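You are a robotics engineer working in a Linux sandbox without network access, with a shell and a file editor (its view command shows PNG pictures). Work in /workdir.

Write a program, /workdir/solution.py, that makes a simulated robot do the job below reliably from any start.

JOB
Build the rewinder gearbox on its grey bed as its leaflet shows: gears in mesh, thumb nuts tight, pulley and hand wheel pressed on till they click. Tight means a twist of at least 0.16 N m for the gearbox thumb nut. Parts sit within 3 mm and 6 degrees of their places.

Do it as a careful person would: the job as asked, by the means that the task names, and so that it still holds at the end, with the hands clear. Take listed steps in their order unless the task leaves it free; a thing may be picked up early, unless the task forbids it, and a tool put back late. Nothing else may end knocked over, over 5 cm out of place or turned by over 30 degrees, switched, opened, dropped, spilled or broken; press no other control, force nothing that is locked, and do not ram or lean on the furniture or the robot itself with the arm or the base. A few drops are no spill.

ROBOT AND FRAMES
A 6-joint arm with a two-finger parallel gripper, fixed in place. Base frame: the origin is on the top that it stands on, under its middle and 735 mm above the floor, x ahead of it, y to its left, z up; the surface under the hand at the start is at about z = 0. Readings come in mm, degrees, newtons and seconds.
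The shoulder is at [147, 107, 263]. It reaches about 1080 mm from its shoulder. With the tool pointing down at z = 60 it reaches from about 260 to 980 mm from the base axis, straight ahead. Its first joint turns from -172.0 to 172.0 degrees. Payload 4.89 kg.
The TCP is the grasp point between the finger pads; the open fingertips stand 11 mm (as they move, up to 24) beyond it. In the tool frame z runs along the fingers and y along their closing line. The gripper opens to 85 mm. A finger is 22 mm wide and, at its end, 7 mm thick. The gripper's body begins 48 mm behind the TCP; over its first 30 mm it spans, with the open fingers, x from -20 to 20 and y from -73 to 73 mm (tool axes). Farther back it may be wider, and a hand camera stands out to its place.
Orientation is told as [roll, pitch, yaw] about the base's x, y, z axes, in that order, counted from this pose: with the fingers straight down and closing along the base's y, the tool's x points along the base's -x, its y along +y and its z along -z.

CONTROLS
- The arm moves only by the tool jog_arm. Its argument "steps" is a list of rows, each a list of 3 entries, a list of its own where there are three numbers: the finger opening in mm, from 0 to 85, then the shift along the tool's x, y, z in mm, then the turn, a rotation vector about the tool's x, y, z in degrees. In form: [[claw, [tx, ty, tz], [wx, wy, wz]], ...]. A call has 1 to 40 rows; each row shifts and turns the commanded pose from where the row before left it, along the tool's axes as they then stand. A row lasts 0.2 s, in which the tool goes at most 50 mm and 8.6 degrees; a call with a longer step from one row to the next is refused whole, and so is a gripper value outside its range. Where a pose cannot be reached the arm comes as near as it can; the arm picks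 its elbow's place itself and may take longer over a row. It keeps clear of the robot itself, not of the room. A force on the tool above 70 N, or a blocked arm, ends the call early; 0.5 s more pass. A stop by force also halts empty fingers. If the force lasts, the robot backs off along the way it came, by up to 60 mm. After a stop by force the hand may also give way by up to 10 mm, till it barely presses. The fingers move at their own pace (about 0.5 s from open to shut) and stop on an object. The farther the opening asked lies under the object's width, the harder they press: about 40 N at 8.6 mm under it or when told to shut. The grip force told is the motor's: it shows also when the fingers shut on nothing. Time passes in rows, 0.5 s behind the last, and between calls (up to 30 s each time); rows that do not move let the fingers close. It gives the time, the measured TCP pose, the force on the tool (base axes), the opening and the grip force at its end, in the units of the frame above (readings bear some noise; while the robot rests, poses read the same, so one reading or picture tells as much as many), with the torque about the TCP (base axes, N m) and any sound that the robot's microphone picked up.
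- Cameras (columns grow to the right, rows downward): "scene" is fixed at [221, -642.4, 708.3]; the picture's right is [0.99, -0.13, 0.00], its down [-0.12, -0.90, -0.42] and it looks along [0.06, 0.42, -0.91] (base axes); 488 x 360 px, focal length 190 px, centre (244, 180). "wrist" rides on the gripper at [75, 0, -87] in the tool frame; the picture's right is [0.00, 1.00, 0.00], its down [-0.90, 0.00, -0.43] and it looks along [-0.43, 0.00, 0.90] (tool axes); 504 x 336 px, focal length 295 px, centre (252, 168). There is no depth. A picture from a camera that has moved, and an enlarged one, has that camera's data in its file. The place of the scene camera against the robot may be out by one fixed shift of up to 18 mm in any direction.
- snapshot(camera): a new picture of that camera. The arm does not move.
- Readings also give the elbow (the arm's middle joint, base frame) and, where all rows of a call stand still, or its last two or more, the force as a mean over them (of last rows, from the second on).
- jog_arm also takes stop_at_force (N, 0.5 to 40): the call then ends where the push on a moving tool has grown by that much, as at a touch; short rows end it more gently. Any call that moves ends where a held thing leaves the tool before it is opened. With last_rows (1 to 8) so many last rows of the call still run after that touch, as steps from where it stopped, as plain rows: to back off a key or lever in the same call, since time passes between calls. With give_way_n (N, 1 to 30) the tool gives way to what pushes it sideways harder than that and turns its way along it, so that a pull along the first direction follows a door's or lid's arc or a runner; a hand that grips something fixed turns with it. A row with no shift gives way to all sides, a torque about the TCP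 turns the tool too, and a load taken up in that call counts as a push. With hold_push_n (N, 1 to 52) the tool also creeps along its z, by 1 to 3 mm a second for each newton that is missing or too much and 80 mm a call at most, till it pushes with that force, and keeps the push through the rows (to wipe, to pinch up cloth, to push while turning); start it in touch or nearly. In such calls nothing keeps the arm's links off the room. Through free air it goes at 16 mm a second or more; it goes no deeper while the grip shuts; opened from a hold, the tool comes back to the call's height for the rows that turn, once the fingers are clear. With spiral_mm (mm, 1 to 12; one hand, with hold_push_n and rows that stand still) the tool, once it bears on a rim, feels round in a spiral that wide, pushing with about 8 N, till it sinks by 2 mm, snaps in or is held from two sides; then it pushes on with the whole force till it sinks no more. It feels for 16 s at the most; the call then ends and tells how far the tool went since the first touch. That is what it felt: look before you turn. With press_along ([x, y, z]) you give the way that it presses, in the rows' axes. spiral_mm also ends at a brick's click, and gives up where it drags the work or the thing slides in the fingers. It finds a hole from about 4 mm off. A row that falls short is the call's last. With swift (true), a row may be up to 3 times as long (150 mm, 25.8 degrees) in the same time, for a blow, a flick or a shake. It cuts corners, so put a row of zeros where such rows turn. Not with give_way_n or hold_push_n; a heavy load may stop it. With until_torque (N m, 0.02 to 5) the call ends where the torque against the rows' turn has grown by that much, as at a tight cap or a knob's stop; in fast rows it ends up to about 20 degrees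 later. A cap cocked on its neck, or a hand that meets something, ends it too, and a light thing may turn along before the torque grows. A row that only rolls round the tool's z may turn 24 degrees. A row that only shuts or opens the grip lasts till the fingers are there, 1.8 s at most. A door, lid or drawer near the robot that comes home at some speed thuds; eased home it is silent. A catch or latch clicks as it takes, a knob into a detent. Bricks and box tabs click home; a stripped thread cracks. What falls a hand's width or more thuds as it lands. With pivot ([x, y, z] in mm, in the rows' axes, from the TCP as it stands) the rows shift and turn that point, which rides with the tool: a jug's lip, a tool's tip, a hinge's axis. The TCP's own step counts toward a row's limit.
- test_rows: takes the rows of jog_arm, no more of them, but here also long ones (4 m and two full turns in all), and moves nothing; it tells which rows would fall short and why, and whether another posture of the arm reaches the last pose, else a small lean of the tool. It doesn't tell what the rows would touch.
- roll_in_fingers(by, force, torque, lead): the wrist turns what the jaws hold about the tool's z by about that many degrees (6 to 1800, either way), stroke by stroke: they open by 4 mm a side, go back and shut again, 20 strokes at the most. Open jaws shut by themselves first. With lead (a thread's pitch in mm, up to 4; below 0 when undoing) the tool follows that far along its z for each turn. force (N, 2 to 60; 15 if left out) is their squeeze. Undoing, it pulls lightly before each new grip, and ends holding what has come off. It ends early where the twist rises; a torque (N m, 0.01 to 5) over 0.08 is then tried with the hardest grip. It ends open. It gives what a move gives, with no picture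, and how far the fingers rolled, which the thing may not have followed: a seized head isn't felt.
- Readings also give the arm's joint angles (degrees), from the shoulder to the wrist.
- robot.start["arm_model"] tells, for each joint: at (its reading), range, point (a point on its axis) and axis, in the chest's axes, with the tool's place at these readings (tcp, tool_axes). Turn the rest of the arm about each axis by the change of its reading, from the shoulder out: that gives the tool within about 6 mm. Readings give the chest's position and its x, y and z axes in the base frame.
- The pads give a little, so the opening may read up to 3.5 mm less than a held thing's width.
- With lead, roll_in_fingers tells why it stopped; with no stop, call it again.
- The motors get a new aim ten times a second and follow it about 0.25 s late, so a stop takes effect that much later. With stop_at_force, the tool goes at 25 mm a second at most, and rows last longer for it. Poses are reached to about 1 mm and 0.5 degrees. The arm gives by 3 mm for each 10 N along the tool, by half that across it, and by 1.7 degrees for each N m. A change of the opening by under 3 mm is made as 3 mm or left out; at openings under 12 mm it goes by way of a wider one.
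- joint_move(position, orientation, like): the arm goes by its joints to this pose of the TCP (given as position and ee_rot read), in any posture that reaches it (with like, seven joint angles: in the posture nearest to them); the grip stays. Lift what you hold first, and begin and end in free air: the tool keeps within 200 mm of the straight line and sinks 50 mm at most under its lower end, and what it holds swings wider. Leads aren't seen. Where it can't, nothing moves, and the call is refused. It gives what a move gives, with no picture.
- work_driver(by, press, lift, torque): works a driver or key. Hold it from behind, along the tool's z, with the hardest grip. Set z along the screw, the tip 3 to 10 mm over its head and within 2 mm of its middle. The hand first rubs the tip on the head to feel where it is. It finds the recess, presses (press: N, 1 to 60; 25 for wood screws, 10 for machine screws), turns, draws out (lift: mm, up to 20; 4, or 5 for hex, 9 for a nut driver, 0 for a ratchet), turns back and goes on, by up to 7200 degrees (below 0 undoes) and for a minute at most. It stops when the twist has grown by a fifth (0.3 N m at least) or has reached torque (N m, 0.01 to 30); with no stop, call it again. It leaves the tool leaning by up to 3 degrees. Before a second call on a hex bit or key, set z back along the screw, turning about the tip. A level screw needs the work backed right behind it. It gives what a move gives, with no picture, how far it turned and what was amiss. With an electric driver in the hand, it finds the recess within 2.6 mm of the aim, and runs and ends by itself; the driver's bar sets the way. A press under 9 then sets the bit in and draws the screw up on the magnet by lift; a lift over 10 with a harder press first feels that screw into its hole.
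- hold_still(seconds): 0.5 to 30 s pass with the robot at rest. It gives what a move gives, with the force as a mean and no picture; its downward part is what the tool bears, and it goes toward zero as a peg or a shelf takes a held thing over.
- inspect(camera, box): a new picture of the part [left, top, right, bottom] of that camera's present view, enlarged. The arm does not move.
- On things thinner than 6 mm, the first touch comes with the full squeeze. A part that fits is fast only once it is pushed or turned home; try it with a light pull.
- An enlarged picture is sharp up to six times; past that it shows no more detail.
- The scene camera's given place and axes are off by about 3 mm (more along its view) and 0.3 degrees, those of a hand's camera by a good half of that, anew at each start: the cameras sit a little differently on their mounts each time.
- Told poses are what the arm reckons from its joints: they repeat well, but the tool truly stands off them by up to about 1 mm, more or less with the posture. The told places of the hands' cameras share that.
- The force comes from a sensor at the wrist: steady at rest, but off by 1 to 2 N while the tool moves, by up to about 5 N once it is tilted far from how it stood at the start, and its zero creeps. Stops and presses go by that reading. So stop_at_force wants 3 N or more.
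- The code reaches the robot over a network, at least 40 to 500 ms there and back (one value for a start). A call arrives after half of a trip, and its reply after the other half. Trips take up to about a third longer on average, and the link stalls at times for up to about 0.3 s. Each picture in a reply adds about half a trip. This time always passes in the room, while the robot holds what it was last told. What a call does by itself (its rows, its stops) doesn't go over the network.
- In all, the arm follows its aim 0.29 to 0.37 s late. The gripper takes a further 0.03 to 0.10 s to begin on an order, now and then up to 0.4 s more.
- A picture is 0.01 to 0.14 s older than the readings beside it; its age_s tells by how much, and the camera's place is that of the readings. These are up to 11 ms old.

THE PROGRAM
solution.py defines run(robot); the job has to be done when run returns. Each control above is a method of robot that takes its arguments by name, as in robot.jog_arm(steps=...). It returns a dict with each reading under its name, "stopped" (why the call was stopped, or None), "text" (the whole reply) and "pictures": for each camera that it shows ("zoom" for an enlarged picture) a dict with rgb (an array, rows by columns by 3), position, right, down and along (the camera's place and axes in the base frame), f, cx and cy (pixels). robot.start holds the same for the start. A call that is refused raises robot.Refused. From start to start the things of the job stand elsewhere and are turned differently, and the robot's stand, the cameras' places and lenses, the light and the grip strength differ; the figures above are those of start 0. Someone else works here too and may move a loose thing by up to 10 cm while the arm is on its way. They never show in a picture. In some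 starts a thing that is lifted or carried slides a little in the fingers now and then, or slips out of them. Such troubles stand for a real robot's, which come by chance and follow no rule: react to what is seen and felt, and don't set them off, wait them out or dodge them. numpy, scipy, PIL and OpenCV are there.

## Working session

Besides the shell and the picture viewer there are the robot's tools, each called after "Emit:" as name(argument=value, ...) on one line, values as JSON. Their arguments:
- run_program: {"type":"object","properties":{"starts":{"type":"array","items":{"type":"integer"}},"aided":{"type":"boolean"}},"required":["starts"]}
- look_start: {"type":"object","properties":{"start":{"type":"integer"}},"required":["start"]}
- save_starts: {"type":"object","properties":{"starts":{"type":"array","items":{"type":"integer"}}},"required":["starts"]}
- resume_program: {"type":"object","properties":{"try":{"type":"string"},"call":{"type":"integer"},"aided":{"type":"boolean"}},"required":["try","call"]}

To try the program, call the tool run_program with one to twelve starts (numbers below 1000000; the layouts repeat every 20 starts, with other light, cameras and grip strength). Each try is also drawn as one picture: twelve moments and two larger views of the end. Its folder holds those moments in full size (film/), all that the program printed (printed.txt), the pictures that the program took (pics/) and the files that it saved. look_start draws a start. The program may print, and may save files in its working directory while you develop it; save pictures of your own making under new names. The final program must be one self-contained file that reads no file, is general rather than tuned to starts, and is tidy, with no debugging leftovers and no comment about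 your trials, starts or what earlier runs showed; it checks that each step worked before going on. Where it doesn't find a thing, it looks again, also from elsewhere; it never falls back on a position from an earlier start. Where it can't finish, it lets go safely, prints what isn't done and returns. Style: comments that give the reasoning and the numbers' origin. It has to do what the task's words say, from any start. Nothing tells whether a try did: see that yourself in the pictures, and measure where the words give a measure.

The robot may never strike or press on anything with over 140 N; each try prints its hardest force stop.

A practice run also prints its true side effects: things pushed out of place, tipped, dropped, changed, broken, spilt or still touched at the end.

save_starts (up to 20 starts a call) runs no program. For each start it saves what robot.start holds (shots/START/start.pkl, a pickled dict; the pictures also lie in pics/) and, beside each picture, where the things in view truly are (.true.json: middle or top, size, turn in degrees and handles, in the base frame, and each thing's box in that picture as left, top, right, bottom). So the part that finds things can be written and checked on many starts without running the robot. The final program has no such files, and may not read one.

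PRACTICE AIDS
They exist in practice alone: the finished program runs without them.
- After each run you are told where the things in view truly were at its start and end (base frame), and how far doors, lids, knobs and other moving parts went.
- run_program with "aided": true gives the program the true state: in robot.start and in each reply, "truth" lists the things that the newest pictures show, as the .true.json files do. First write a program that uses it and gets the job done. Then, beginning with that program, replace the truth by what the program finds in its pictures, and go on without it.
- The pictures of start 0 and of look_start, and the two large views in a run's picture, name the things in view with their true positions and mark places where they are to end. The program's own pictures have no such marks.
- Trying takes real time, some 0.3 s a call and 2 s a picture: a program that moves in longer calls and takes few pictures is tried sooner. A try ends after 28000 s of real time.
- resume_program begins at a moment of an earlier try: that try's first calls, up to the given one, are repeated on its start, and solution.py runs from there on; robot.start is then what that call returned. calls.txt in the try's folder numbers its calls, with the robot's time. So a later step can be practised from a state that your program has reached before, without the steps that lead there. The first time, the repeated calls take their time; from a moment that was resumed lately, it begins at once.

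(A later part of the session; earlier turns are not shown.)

```bash
cd /workdir && wc -l src/*.py && ls dev && ls
```

```text
   277 src/a_base.py
   154 src/b_pics.py
   222 src/c_fit.py
   134 src/d_parts.py
   232 src/e_find.py
   137 src/f_room.py
   340 src/g_move.py
   463 src/h_grip.py
   242 src/i_job.py
    15 src/j_run.py
  2216 total
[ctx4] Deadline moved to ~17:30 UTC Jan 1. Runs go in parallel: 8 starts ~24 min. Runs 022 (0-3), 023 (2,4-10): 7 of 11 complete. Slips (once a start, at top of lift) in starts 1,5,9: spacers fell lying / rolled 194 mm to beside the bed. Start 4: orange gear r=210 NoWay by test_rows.
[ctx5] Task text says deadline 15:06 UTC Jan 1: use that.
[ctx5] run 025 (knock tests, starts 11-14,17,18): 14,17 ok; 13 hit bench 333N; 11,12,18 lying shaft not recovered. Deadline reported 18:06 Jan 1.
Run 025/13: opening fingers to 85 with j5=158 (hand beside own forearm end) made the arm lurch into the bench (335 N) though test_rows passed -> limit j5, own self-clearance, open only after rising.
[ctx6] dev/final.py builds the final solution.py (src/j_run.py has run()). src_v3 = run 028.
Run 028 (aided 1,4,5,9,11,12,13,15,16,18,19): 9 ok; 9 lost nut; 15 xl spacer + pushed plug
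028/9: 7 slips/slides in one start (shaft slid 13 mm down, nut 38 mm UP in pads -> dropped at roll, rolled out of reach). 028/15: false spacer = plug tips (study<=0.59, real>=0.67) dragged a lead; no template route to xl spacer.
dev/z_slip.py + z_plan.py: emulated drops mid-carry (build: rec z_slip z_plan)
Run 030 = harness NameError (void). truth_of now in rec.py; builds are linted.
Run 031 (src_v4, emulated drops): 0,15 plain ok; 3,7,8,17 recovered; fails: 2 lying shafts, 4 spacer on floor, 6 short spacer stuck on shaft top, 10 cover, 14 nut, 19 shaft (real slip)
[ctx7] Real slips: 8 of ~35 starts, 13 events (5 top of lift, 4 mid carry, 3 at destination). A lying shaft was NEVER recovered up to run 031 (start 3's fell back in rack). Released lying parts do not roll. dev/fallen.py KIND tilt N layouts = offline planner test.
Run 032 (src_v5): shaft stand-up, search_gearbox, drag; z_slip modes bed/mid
ba0.py
ba1.py
build.py
dl.py
ed.py
ev.py
fallen.py
feet.py
final.py
gb.py
holdtest.py
lg.py
lib0.py
lint.py
mont.py
plan.py
plotlay.py
pm.py
prof.py
rec.py
slides.py
src_v1
src_v2
src_v3
src_v4
src_v5
z_drop.py
z_groups.py
z_m1.py
z_m2.py
z_m3.py
z_m4.py
z_mech.py
z_plan.py
z_run.py
z_slip.py
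z_survey.py
z_t.py
dev
pics
runs
shots
solution.py
src
start0
view
```

```bash
cd /workdir && cat src/a_base.py src/b_pics.py src/c_fit.py
```

```text
import contextlib
import functools
import itertools
import math
import re

import cv2
import numpy as np
from scipy import ndimage
from scipy.optimize import least_squares
from scipy.spatial import cKDTree
from scipy.spatial.distance import cdist
from scipy.spatial.transform import Rotation

# ---------------------------------------------------------------- geometry

UP = np.array([0.0, 0.0, 1.0])
DOWN = np.diag([-1.0, 1.0, -1.0])       # the tool's axes at roll = pitch = yaw = 0


def turn(vector):
    """Rotation matrix of a rotation vector in degrees."""
    return Rotation.from_rotvec(np.asarray(vector, float), degrees=True).as_matrix()


def turn_of(matrix):
    return Rotation.from_matrix(matrix).as_rotvec(degrees=True)


def about_z(angle):
    c, s = math.cos(math.radians(angle)), math.sin(math.radians(angle))
    return np.array([[c, -s, 0.0], [s, c, 0.0], [0.0, 0.0, 1.0]])


def about_y(angle):
    c, s = math.cos(math.radians(angle)), math.sin(math.radians(angle))
    return np.array([[c, 0.0, s], [0.0, 1.0, 0.0], [-s, 0.0, c]])


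def tool_axes(yaw, lean=0.0):
    """Fingers down, closing level; a positive lean raises the camera's side."""
    return about_z(yaw) @ about_y(lean) @ DOWN


def heading(vector):
    return math.degrees(math.atan2(vector[1], vector[0]))


def along(angle):
    return about_z(angle)[:, 0]


def wrap(angle, period=360.0):
    return (angle + period / 2) % period - period / 2


def unit(vector):
    return vector / np.linalg.norm(vector, axis=-1, keepdims=True)


def apart(a, b):
    """Level distance of two points."""
    return math.hypot(a[0] - b[0], a[1] - b[1])


def at_height(point, z):
    return np.array([point[0], point[1], z], float)


def climb(merit, x, spread, tries):
    """Improves x by random steps that shrink from `spread` to a tenth of it: (merit, x)."""
    dice, x, best = np.random.default_rng(0), np.array(x, float), merit(x)
    for size in np.geomspace(1, 0.1, tries):
        trial = x + size * dice.normal(0, spread) * (dice.random(len(x)) < 0.6)
        value = merit(trial)
        if value > best:
            best, x = value, trial
    return best, x


class Pose:
    """A place and axes (columns) in an outer frame."""

    def __init__(self, p, R=None):
        self.p = np.array(p, float)
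        self.R = np.eye(3) if R is None else np.array(R, float)

    def __matmul__(self, inner):
        return Pose(self.p + self.R @ inner.p, self.R @ inner.R)

    def inverse(self):
        return Pose(-self.R.T @ self.p, self.R.T)

    def out(self, points):
        return np.asarray(points, float) @ self.R.T + self.p

    def into(self, points):
        return (np.asarray(points, float) - self.p) @ self.R

    def shifted(self, shift):
        return Pose(self.p + shift, self.R)

    def raised(self, dz):
        return Pose(self.p + UP * dz, self.R)

    def toward(self, other, share):
        return Pose(self.p + share * (other.p - self.p), turn(share * turn_of(other.R @ self.R.T)) @ self.R)


class Trouble(Exception):
    """A step did not work; the text says what was seen or felt."""


class NoWay(Trouble):
    """No clear way was found; the arm has not moved."""


class Missing(Trouble):
    """A part is not where the record has it."""


class Slipped(Trouble):
    """The held part has left the fingers."""


class Unfinished(Exception):
    """A step has failed in a way that starting it anew would not mend."""


# ---------------------------------------------------------------- the arm

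# Link lengths as robot.start["arm_model"] gives them.
SHOULDER = np.array([60.0, 0.0, 263.0])     # where the first two joint axes cross
UPPER_ARM, FOREARM = 425.0, 392.2
WRIST_ASIDE, WRIST_LINK, WRIST_TO_TCP = 134.0, 100.0, 242.0
ROLL_LIMIT = 170.0                          # the last joint ends at 175 degrees
INNER_REACH = 285.0                         # nearer than this the wrist meets the robot's column


class Posture:
    """The arm's elbow-up posture for a tool pose."""

    def __init__(self, pose):
        z = pose.R[:, 2]
        self.wrist = pose.p - WRIST_TO_TCP * z
        w = self.wrist - SHOULDER
        self.radius = max(math.hypot(w[0], w[1]), WRIST_ASIDE + 1)
        self.swing = heading(w) - math.degrees(math.asin(WRIST_ASIDE / self.radius))
        ahead, left = along(self.swing), along(self.swing + 90)
        self.forearm_end = self.wrist - WRIST_LINK * unit(np.cross(z, left)) - WRIST_ASIDE * left
        a, b = (self.forearm_end - SHOULDER) @ ahead, self.forearm_end[2] - SHOULDER[2]
        self.stretch = math.hypot(a, b)
        fold = (UPPER_ARM ** 2 + self.stretch ** 2 - FOREARM ** 2) / (2 * UPPER_ARM * self.stretch)
        rise = math.atan2(b, a) + math.acos(min(1.0, max(-1.0, fold)))
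        self.elbow = SHOULDER + UPPER_ARM * (math.cos(rise) * ahead + math.sin(rise) * UP)
        y0 = unit(left - (left @ z) * z)
        y = pose.R[:, 1]
        self.roll = math.degrees(math.atan2(np.cross(y0, y) @ z, y0 @ y))
        self.sideways = math.degrees(math.asin(np.clip(z @ left, -1, 1)))
        link, forearm = self.wrist - self.forearm_end - WRIST_ASIDE * left, self.forearm_end - self.elbow
        self.nod = math.degrees(math.atan2(np.cross(link, forearm) @ left, link @ forearm))

    def reachable(self, spare=0.0):
        # 5 mm short of the straight arm the elbow still bends by 13 degrees and steers well.
        # With the tool 90 degrees sideways two wrist joints line up; the first of them nods from -156 to 183.
        return (self.stretch < UPPER_ARM + FOREARM - 5 - spare and self.radius > INNER_REACH + spare
                and abs(self.roll) < ROLL_LIMIT - spare / 2 and abs(self.sideways) < 60 and abs(self.nod) < 140)


def between(a, b, arc=False):
    """Poses from a to b, one row apart. The last joint is never led through its end stop;
    with arc the way goes round the robot's column instead of straight."""
    whole = turn_of(b.R @ a.R.T)
    pa, pb = Posture(a), Posture(b)
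    spin = (pb.swing - pa.swing) - (pb.roll - pa.roll)
    if np.linalg.norm(whole) < 30 and abs(spin) < 90:
        spin = 0.0
    rest = turn_of(about_z(-spin) @ b.R @ a.R.T)
    ra, rb = apart(a.p, SHOULDER), apart(b.p, SHOULDER)
    ha, hb = heading(a.p - SHOULDER), heading(b.p - SHOULDER)
    length = math.hypot(max(ra, rb) * math.radians(hb - ha), rb - ra, b.p[2] - a.p[2]) if arc else np.linalg.norm(b.p - a.p)
    count = max(1, math.ceil(length / 45), math.ceil((abs(spin) + np.linalg.norm(rest)) / 8))     # a row's limits: 50 mm, 8.6 degrees
    poses = []
    for t in np.arange(1, count + 1) / count:
        p = a.p + t * (b.p - a.p)
        if arc:
            p = at_height(SHOULDER + along(ha + t * (hb - ha)) * (ra + t * (rb - ra)), p[2])
        poses.append(Pose(p, about_z(t * spin) @ turn(t * rest) @ a.R))
    return poses


class Arm:
    """Turns poses into rows of jog_arm and keeps the newest readings."""

    def __init__(self, robot):
        self.robot = robot
        self.heard = []
        self.take(robot.start)
        self.claw = 85.0

    def take(self, reply):
        R = Rotation.from_euler("xyz", reply["ee_rot"], degrees=True).as_matrix() @ DOWN
        self.pose = self.aim = Pose(reply["position"], R)
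        self.force = np.array(reply["contact_force"], float)
        self.gap = reply["finger_gap"]
        if reply.get("heard"):
            self.heard.append(str(reply["heard"]))
        return reply

    def rows(self, poses):
        rows, before = [], self.aim
        for pose in poses:
            step = before.inverse() @ pose
            rows.append([float(self.claw), step.p.tolist(), turn_of(step.R).tolist()])
            before = pose
        return rows

    def still(self, count):
        return [[float(self.claw), [0.0, 0.0, 0.0], [0.0, 0.0, 0.0]] for _ in range(count)]

    def jog(self, rows, **options):
        """Runs the rows, 40 a call; returns why it stopped early, or None."""
        for first in range(0, len(rows), 40):
            stopped = self.take(self.robot.jog_arm(steps=rows[first:first + 40], **options))["stopped"]
            if stopped and "left the tool" in stopped:
                raise Slipped("it slipped out of the fingers")
            if stopped:
                return stopped
        return None

    def follow(self, poses, **options):
        """Rows count from the commanded pose, which is not told, so `aim` keeps track of it."""
        stopped = self.jog(self.rows(poses) + self.still(1), **options)
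        miss = poses[-1].inverse() @ self.pose
        if not stopped and np.linalg.norm(self.force) > 4:
            self.aim = poses[-1]        # the arm gives under a load
        elif not stopped and np.linalg.norm(miss.p) < 1.5:
            # The servo lands within 0.6 mm, so only a share of a small miss is a wrong idea of the aim.
            self.aim = poses[-1] @ Pose(0.4 * miss.p, turn(0.4 * turn_of(miss.R)))
        return stopped

    def move(self, poses):
        """Goes through free air to the last of these poses."""
        for _ in range(3):
            stopped = self.follow(poses)
            if stopped:
                raise Trouble("the arm was stopped: " + stopped)
            if np.linalg.norm(self.pose.p - poses[-1].p) < 1.5:
                return
            poses = between(self.aim, poses[-1])
        if np.linalg.norm(self.pose.p - poses[-1].p) > 6:
            raise Trouble("the arm does not get where it should")

    def go(self, pose):
        self.move(between(self.aim, pose))

    def feel(self, pose, force, by_way_of=()):
        """Goes toward the pose till it meets that force; tells whether it met something."""
        poses = [self.aim]
        for goal in (*by_way_of, pose):
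            poses += between(poses[-1], goal)
        if not self.follow(poses[1:], stop_at_force=force):
            return np.linalg.norm(self.force) > 4
        # After such a stop the commanded pose lies on the rows' line, as far along as the tool got.
        line = [a.toward(b, np.clip((self.pose.p - a.p) @ (b.p - a.p) / (np.sum((b.p - a.p) ** 2) + 1e-9), 0, 1))
                for a, b in zip(poses, poses[1:])]
        self.aim = min(line, key=lambda k: np.linalg.norm(k.p - self.pose.p))
        return True

    def allows(self, poses):
        """Whether the robot's own check for reach and self-collision passes these poses."""
        picks = poses[::-1][::len(poses) // 40 + 1][::-1]
        return "would fall short" not in self.robot.test_rows(steps=self.rows(picks))

    def set_claw(self, opening):
        self.claw = opening
        self.follow([self.aim])


# ---------------------------------------------------------------- pictures

# The hand camera as the robot's description gives it: right, down and along in the tool's axes.
MOUNT = Pose([75.0, 0.0, -87.0], np.array([[0.0, 1.0, 0.0], [-0.9027, 0.0, -0.4302], [-0.4302, 0.0, 0.9027]]).T)
MOUNT.R = Rotation.from_matrix(MOUNT.R).as_matrix()
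WIDTH, HEIGHT = 504, 336


def tip_reach(gap):
    """How far the fingertips stand beyond the TCP. Each finger swings on a 57.5 mm link,
    which gives the described 11 mm when open and 24 mm when shut."""
    return math.sqrt(57.5 ** 2 - (gap / 2 - 5.7) ** 2) - 33.0


class View:
    """A picture of the hand camera and the pose of the tool that it was taken from."""

    def __init__(self, eye, picture, tool, gap):
        self.eye, self.tool, self.gap = eye, tool, gap
        self.f, self.centre = picture["f"], np.array([picture["cx"], picture["cy"]], float)
        self.rgb = np.asarray(picture["rgb"], np.float32) if "rgb" in picture else None
        self.slopes, self.paints, self.open = {}, {}, None
        self.twin = None        # the same framing over another background: then only edges in both count

    @property
    def camera(self):
        return self.tool @ self.eye.mount

    def project(self, points, camera=None):
        q = (camera or self.camera).into(points)
        return self.centre + self.f * q[..., :2] / np.maximum(q[..., 2:], 1e-3)

    def rays(self, pixels):
        q = (np.asarray(pixels, float) - self.centre) / self.f
        return np.concatenate([q, np.ones_like(q[..., :1])], -1) @ self.camera.R.T

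    def on_level(self, pixels, z):
        rays, origin = self.rays(pixels), self.camera.p
        return origin + rays * (z - origin[2]) / np.minimum(rays[..., 2:], -1e-3)

    def scale(self, point):
        """Pixels a millimetre at that point."""
        return self.f / max(self.camera.into(point)[2], 1.0)

    def behind_fingers(self, points):
        """Whether the line of sight to each point passes through a finger or its links."""
        origin, q = self.eye.mount.p, self.tool.into(points)
        tip, hidden = tip_reach(self.gap), np.zeros(q.shape[:-1], bool)
        for x in (19.0, 11.5, 8.0, 4.0, 0.0, -4.0, -8.0, -11.5):
            t = (x - origin[0]) / np.minimum(q[..., 0] - origin[0], -1e-3)
            y = np.abs(origin[1] + t * (q[..., 1] - origin[1])) - self.gap / 2
            back = tip - (origin[2] + t * (q[..., 2] - origin[2]))
            hidden |= (t < 1) & (back > (-1 if x < 12 else 36)) & (y > -0.6) & (y < 10 + 0.6 * back)
        return hidden

    def shows(self, points, border=3):
        pixels = self.project(points)
        inside = (pixels > border).all(-1) & (pixels < [WIDTH - border, HEIGHT - border]).all(-1)
        return inside & ~self.behind_fingers(points)

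    def slope(self, blur):
        """Structure tensor of the colour picture, in units of its own grain."""
        if blur not in self.slopes:
            smooth = cv2.GaussianBlur(self.rgb, (0, 0), blur)
            gx, gy = (cv2.Sobel(smooth, cv2.CV_32F, i, 1 - i) for i in (1, 0))
            tensor = np.dstack([(gx * gx).sum(2), (gx * gy).sum(2), (gy * gy).sum(2)])
            self.slopes[blur] = tensor / max(np.percentile(tensor[..., 0] + tensor[..., 2], 45), 1.0)
        return self.slopes[blur]

    def edge_strength(self, pixels, normals, blur):
        t = sample(self.slope(blur), pixels)
        nx, ny = normals[..., 0], normals[..., 1]
        strength = np.sqrt(np.maximum(t[..., 0] * nx * nx + 2 * t[..., 1] * nx * ny + t[..., 2] * ny * ny, 0))
        return strength if self.twin is None else np.minimum(strength, self.twin.edge_strength(pixels, normals, blur))


def sample(image, pixels):
    """Bilinear look-up on a 2-D array of pixel places; a pixel's middle is at +0.5."""
    q = np.clip(pixels - 0.5, -9, 9999).astype(np.float32)
    return cv2.remap(image, q[..., 0], q[..., 1], cv2.INTER_LINEAR)


class Eye:
    """The hand camera, with its mount as calibrated at this start."""

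    def __init__(self, arm):
        self.arm = arm
        self.mount = MOUNT
        self.lens = {key: arm.robot.start["pictures"]["wrist"][key] for key in ("f", "cx", "cy")}
        self.wood = None            # the bench's chroma, which takes out the camera's colour cast

    def blind(self, tool, gap=85.0):
        """The geometry of a picture from that pose, without taking it."""
        return View(self, self.lens, tool, gap)

    def view(self, picture):
        # The picture's axes are told more finely than ee_rot, so the tool's axes come from them.
        axes = np.stack([picture["right"], picture["down"], picture["along"]], 1)
        R = Rotation.from_matrix(axes).as_matrix() @ MOUNT.R.T
        return View(self, picture, Pose(self.arm.pose.p, R), self.arm.gap)

    def wide(self):
        return self.view(self.arm.robot.snapshot(camera="wrist")["pictures"]["wrist"])

    def close(self, points, margin):
        """An enlarged picture of these points, with a margin in mm; six times at the most."""
        blind = self.blind(self.arm.pose)
        points = np.atleast_2d(points)
        pixels, pad = blind.project(points), margin * blind.scale(points.mean(0))
        low, high = pixels.min(0) - pad, pixels.max(0) + pad
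        high_px = 2 * int(min(max((high[1] - low[1]) / 2, (high[0] - low[0]) / 3, 28), HEIGHT / 2))
        size = np.array([high_px * 3 // 2, high_px])
        corner = np.clip((low + high - size) / 2, 0, [WIDTH, HEIGHT] - size).astype(int)
        reply = self.arm.robot.inspect(camera="wrist", box=[int(k) for k in (*corner, *(corner + size))])
        return self.view(reply["pictures"]["zoom"])


def level_grid(frame, half_u, half_v, step):
    """Points of a level raster round a frame's origin; rows run along its y, columns along its x."""
    u, v = np.meshgrid(np.arange(-half_u, half_u + 1e-6, step), np.arange(-half_v, half_v + 1e-6, step))
    return frame.out(np.dstack([u, v, np.zeros_like(u)]))


def chroma(rgb):
    """Log red/green, log blue/green and log brightness; the first two hardly change with shade."""
    logs = np.log(rgb + 4.0)
    return np.stack([logs[..., 0] - logs[..., 1], logs[..., 2] - logs[..., 1], np.log(rgb.max(-1) + 4.0)], -1)


def wood_chroma(view):
    """The commonest warm colour of a picture of the bench."""
    c = chroma(cv2.GaussianBlur(view.rgb, (0, 0), 1.5)).reshape(-1, 3)
    warm = c[(c[:, 0] - c[:, 1] > 0.25) & (c[:, 2] > math.log(45))]
    if len(warm) < 2000:
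        return None
    middle = np.median(warm[:, :2], 0)
    for _ in range(5):
        near = warm[np.abs(warm[:, :2] - middle).max(1) < 0.08]
        middle = near[:, :2].mean(0) if len(near) else middle
    return middle


def against_wood(view, wood, blur=0.8):
    """Chroma and brightness of each pixel, counted from those of the bench."""
    c = chroma(cv2.GaussianBlur(view.rgb, (0, 0), blur))
    c[..., :2] -= wood
    bench = ((np.abs(c[..., :2]).max(2) < 0.08) & (c[..., 2] > np.percentile(c[..., 2], 75) - 0.7)).astype(np.float32)
    overall = np.median(c[..., 2][bench > 0]) if bench.sum() > 200 else np.median(c[..., 2])
    small = [cv2.resize(k, None, fx=0.125, fy=0.125, interpolation=cv2.INTER_AREA) for k in (bench * c[..., 2], bench)]
    total, weight = (cv2.GaussianBlur(k, (0, 0), 4) for k in small)
    c[..., 2] -= cv2.resize((total + 0.01 * overall) / (weight + 0.01), (WIDTH, HEIGHT))
    return c


# ---------------------------------------------------------------- fitting edges

ALL, NEAR, FAR = 0, 1, -1       # which half of a ring can be seen, as from the camera


class Outline:
    """The edges of a thing in its own frame: rings about its z (radius, height, half, and
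    optionally x, y), round walls (radius, from, to) and straight lines (start, end)."""

    def __init__(self, rings=(), walls=(), lines=()):
        self.rings, self.walls, self.lines = rings, walls, lines

    def edges(self, pose, view):
        """Points on the edges that the view shows, with their directions."""
        eye = pose.into(view.camera.p)
        points, ways = [], []
        for radius, z, half, *middle in self.rings:
            a = np.linspace(0, 2 * math.pi, int(np.clip(8 * radius, 32, 90)), endpoint=False)
            out = np.stack([np.cos(a), np.sin(a), 0 * a], 1)
            ring = radius * out + [*(middle or (0, 0)), z]
            facing = (out * unit(eye - ring)).sum(1)
            seen = np.ones(len(a), bool) if half == ALL else facing > 0.04 if half == NEAR else facing < -0.02
            points.append(ring[seen])
            ways.append(np.cross(UP, out)[seen])
        lines = [(np.array(a, float), np.array(b, float)) for a, b in self.lines]
        for radius, low, high in self.walls:
            off = math.hypot(eye[0], eye[1])
            if off > 2 * radius:
                for side in (-1, 1):
                    rim = radius * along(heading(eye) + side * math.degrees(math.acos(radius / off)))
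                    lines.append((rim + UP * low, rim + UP * high))
        for a, b in lines:
            count = int(np.clip(np.linalg.norm(b - a) / 1.5, 3, 40))
            points.append(np.linspace(a, b, count))
            ways.append(np.tile(unit(b - a), (count, 1)))
        points, ways = pose.out(np.concatenate(points)), np.concatenate(ways) @ pose.R.T
        seen = view.shows(points)
        points, ways = points[seen], ways[seen]
        pixels = view.project(points)
        run = unit(view.project(points + 0.01 * ways) - pixels + 1e-12)
        return points, pixels, run[:, ::-1] * [1, -1]


def edge_score(view, pixels, normals, blur):
    """0 to 1 for each point: how clearly an edge runs there in the expected direction."""
    s = view.edge_strength(pixels, normals, blur) - 1.5 * view.edge_strength(pixels, normals[..., ::-1] * [1, -1], blur)
    s = np.maximum(s, 0)
    return s / (s + 3)


def slide(view, outline, pose, span, ways=np.eye(3)[:2]):
    """Shifts the outline along two directions, by up to span mm, to where it meets most edges."""
    score = 0.0
    for last in (False, True):
        points, pixels, normals = outline.edges(pose, view)
        if len(points) < 12:
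            return pose, 0.0
        scale = view.scale(points.mean(0))
        step = 0.8 / scale if last else max(span / 18, 1.0 / scale)
        ticks = np.arange(-math.ceil(span / step), math.ceil(span / step) + 1) * step
        shifts = np.stack(np.meshgrid(ticks, ticks), -1).reshape(-1, 2)
        rate = np.stack([view.project(points + way) - pixels for way in ways])
        blur = 1.0 if last else min(3.0, max(1.0, round(0.6 * step * scale)))
        scores = edge_score(view, pixels + np.tensordot(shifts, rate, 1), normals, blur).mean(1)
        pose, score, span = pose.shifted(shifts[scores.argmax()] @ ways), scores.max(), 1.5 * step
    return pose, score


def refine(views, outline, pose, freedom, reaches=(4, 3, 2, 2)):
    """Least-squares fit of the outline to the nearest edges, within reaches (pixels).
    freedom lists (shift, turn) pairs in the base frame, each as large as is thought likely.
    Returns the pose and the share of the outline that lies on an edge."""
    shifts, turns = (np.array([k[i] for k in freedom], float) for i in (0, 1))
    start, amount, share = pose, np.zeros(len(freedom)), 0.0
    for reach in reaches:
        rates, offsets, weights = [], [], []
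        for view in views:
            points, pixels, normals = outline.edges(pose, view)
            if len(points) < 6:
                continue
            ticks = np.arange(-reach - 0.25, reach + 0.3, 0.25)
            s = view.edge_strength(pixels[:, None] + normals[:, None] * ticks[:, None], normals[:, None], 1.0)
            crest = (s[:, 1:-1] >= s[:, :-2]) & (s[:, 1:-1] > s[:, 2:])
            merit = np.where(crest, s[:, 1:-1] * np.exp(-(ticks[1:-1] / reach) ** 2), 0)
            strength = merit.max(1)
            offsets.append(ticks[1:-1][merit.argmax(1)])
            weights.append(np.where(strength > 2.2, strength / (strength + 4), 0))
            moved = [points + 0.01 * (shift + np.cross(np.radians(spin), points - pose.p)) for shift, spin in zip(shifts, turns)]
            rates.append(np.stack([((view.project(m) - pixels) * normals).sum(1) / 0.01 for m in moved], 1))
        if not rates:
            return start, 0.0
        rate, offset, weight = np.concatenate(rates), np.concatenate(offsets), np.concatenate(weights)
        change = np.zeros(len(freedom))
        for tolerance in (reach, reach / 2, 0.7, 0.7):
            # Neighbouring points share their errors, so each counts as 2 px uncertain.
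            w = weight / (1 + ((offset - rate @ change) / tolerance) ** 2) / 2.0 ** 2
            change = np.linalg.solve(rate.T @ (rate * w[:, None]) + np.eye(len(amount)), rate.T @ (w * offset) - amount)
        amount += change
        pose = Pose(start.p + amount @ shifts, turn(amount @ turns) @ start.R)
        share = np.mean((weight > 0) & (np.abs(offset - rate @ change) < 1.2))
    return pose, share


NONE = np.zeros(3)
ON_BENCH = [([5, 0, 0], NONE), ([0, 5, 0], NONE)]
YAW_FREE = [(NONE, [0, 0, 3])]


def meeting(far, first, near, second, height):
    """Joins the fits of a part in two views, each made as if the bench were at its known height.
    That height is good to 1.5 mm and a fit to 0.5 mm; the nearer view counts more."""
    slants = [(pose.raised(height).p - view.camera.p) / (pose.p[2] + height - view.camera.p[2])
              for view, pose in ((far, first), (near, second))]
    gap, spread = second.p - first.p, slants[1] - slants[0]
    dz = -(gap @ spread) / (spread @ spread + (0.5 / 1.5) ** 2)
    return Pose(0.3 * (first.p + dz * slants[0]) + 0.7 * (second.p + dz * slants[1]), second.R)


# ---------------------------------------------------------------- the bed

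# Measured from pictures. The bed's frame: x along the holes from the purple gear's place to the
# orange one's, y toward the leaflet, z from the bench.
BED_TOP = 22.0
HOLES = (-54.0, -18.0, 18.0, 54.0)
STUDS = (-100.0, 100.0)
STUD_TOP = 90.0
BORE_TOP = BED_TOP - 1.2     # under the faint chamfer begins the dark bore, the edge that shows best
HOLE = Outline(rings=[(4.05, BORE_TOP, ALL)])
BED_HOLES = Outline(rings=[(*ring, u, 0.0) for u in HOLES for ring in HOLE.rings])


def bar_kernel(angle, step, parts):
    """A raster pattern of rectangles (half length, half width, weight), turned by the angle."""
    size = math.hypot(*np.max(parts, 0)[:2]) // step * step
    q = np.abs(level_grid(Pose(NONE), size, size, step) @ about_z(angle))
    kernel = np.zeros(q.shape[:2], np.float32)
    for half_u, half_v, weight in parts:
        kernel[(q[..., 0] <= half_u) & (q[..., 1] <= half_v)] = weight
    for sign in (1, -1):
        kernel[kernel * sign > 0] /= max(np.abs(kernel[kernel * sign > 0]).sum(), 1e-9)
    return kernel


def best_bar(mask, grid, step, parts):
    """Where and at what angle a pattern of rectangles matches a mask best: (score, pose)."""
    best = (-1.0, None)
    for angle in range(0, 180, 4):
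        match = cv2.filter2D(mask, -1, bar_kernel(angle, step, parts), borderType=cv2.BORDER_CONSTANT)
        at = np.unravel_index(match.argmax(), match.shape)
        if match[at] > best[0]:
            best = (float(match[at]), Pose(grid[at], about_z(angle)))
    return best


def hole_contrast(view, bed, span, twist):
    """Shifts and turns the bed till four dark spots lie at its holes: (contrast, pose)."""
    light = np.log(cv2.GaussianBlur(view.rgb.mean(2), (0, 0), max(0.6, 1.2 * view.scale(bed.p))) + 4)
    ticks = np.linspace(-span, span, 25)
    shifts = np.stack([*np.meshgrid(ticks, ticks), np.zeros((25, 25))], -1).reshape(-1, 1, 3)
    spots = np.array([[u + du, dv, BED_TOP] for u in HOLES for du, dv in ((0, 0), (-10, 0), (10, 0), (0, -10), (0, 10))])
    best = (-1.0, bed)
    for angle in np.linspace(-twist, twist, 9):
        pose = Pose(bed.p, about_z(angle) @ bed.R)
        value = sample(light, view.project(pose.out(spots) + shifts)).reshape(-1, 4, 5)
        contrast = value[..., 1:].min(2) - value[..., 0]
        contrast = 0.8 * contrast.min(1) + 0.2 * contrast.mean(1)
        if contrast.max() > best[0]:
            best = (float(contrast.max()), pose.shifted(shifts[contrast.argmax(), 0]))
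    return best


def spot_bed(view, wood):
    """The bed in an overview: a dark grey 256 x 68 mm bar with four holes. None if it isn't there."""
    c = against_wood(view, wood)
    grey = (np.abs(c[..., 0] + 0.24) < 0.16) & (np.abs(c[..., 1] - 0.38) < 0.2) & (c[..., 2] < -0.1) & (c[..., 2] > -1.5)
    grid = level_grid(Pose([560, 0, 8]), 480, 720, 4)
    mask = sample(grey.astype(np.float32), view.project(grid)) * view.shows(grid)
    score, bed = best_bar(mask.astype(np.float32), grid, 4, [(150, 56, -1), (134, 40, 0), (126, 32, 1)])
    if score < 0.5:
        return None
    contrast, bed = hole_contrast(view, Pose(at_height(bed.p, 0), bed.R), 14, 5)
    return bed if contrast > 0.2 else None


def label_side(view, bed):
    """Above 0 if the bed's white lettering lies toward its -y, as it has to."""
    ink = []
    for side in (-1, 1):
        grid = level_grid(bed @ Pose([0, 26 * side, 8]), 45, 5, 0.5)
        strip = sample(view.rgb.mean(2), view.project(grid))
        ink.append(np.diff(cv2.GaussianBlur(strip, (0, 0), 1), axis=1).std() / strip.mean())
    return ink[0] - ink[1]


def calibrate(eye, views, bed):
    """Finds the camera's true mount and the bed's place together, from the holes as seen with the
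    hand turned several ways. Returns the bed and the error that is left, in mm."""
    sights = []
    for view in views:
        rough, _ = slide(view, BED_HOLES, hole_contrast(view, bed, 9, 2)[1], 1.5)
        rough, _ = refine([view], BED_HOLES, rough, ON_BENCH + YAW_FREE)
        for u in HOLES:
            hole, share = refine([view], HOLE, rough @ Pose([u, 0, 0]), ON_BENCH, (2, 2))
            if share > 0.4:
                sights.append((view, u, view.project(hole.raised(BORE_TOP).p)))
    if min(sum(u == hole for _, u, _ in sights) for hole in HOLES) < 3:
        return bed, math.inf

    def apply(x):
        eye.mount = MOUNT @ Pose(x[:3], turn(x[3:6]))
        return Pose(bed.p + x[6:9], about_z(x[9]) @ bed.R)

    def errors(x):
        pose = apply(x)
        misses = [(view.on_level(pixel, pose.p[2] + BORE_TOP) - pose.out([u, 0, 0]))[:2] for view, u, pixel in sights]
        # A sighting is good to 0.1 mm; the mount is off by some 2 mm and 0.2 degrees.
        return np.concatenate([np.ravel(misses) / 0.1, x[:3] / 2.0, x[3:6] / 0.2])

    result = least_squares(errors, np.zeros(10), loss="soft_l1")
    return apply(result.x), 0.1 * float(np.sqrt(np.mean(result.fun[:-6] ** 2)))
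```

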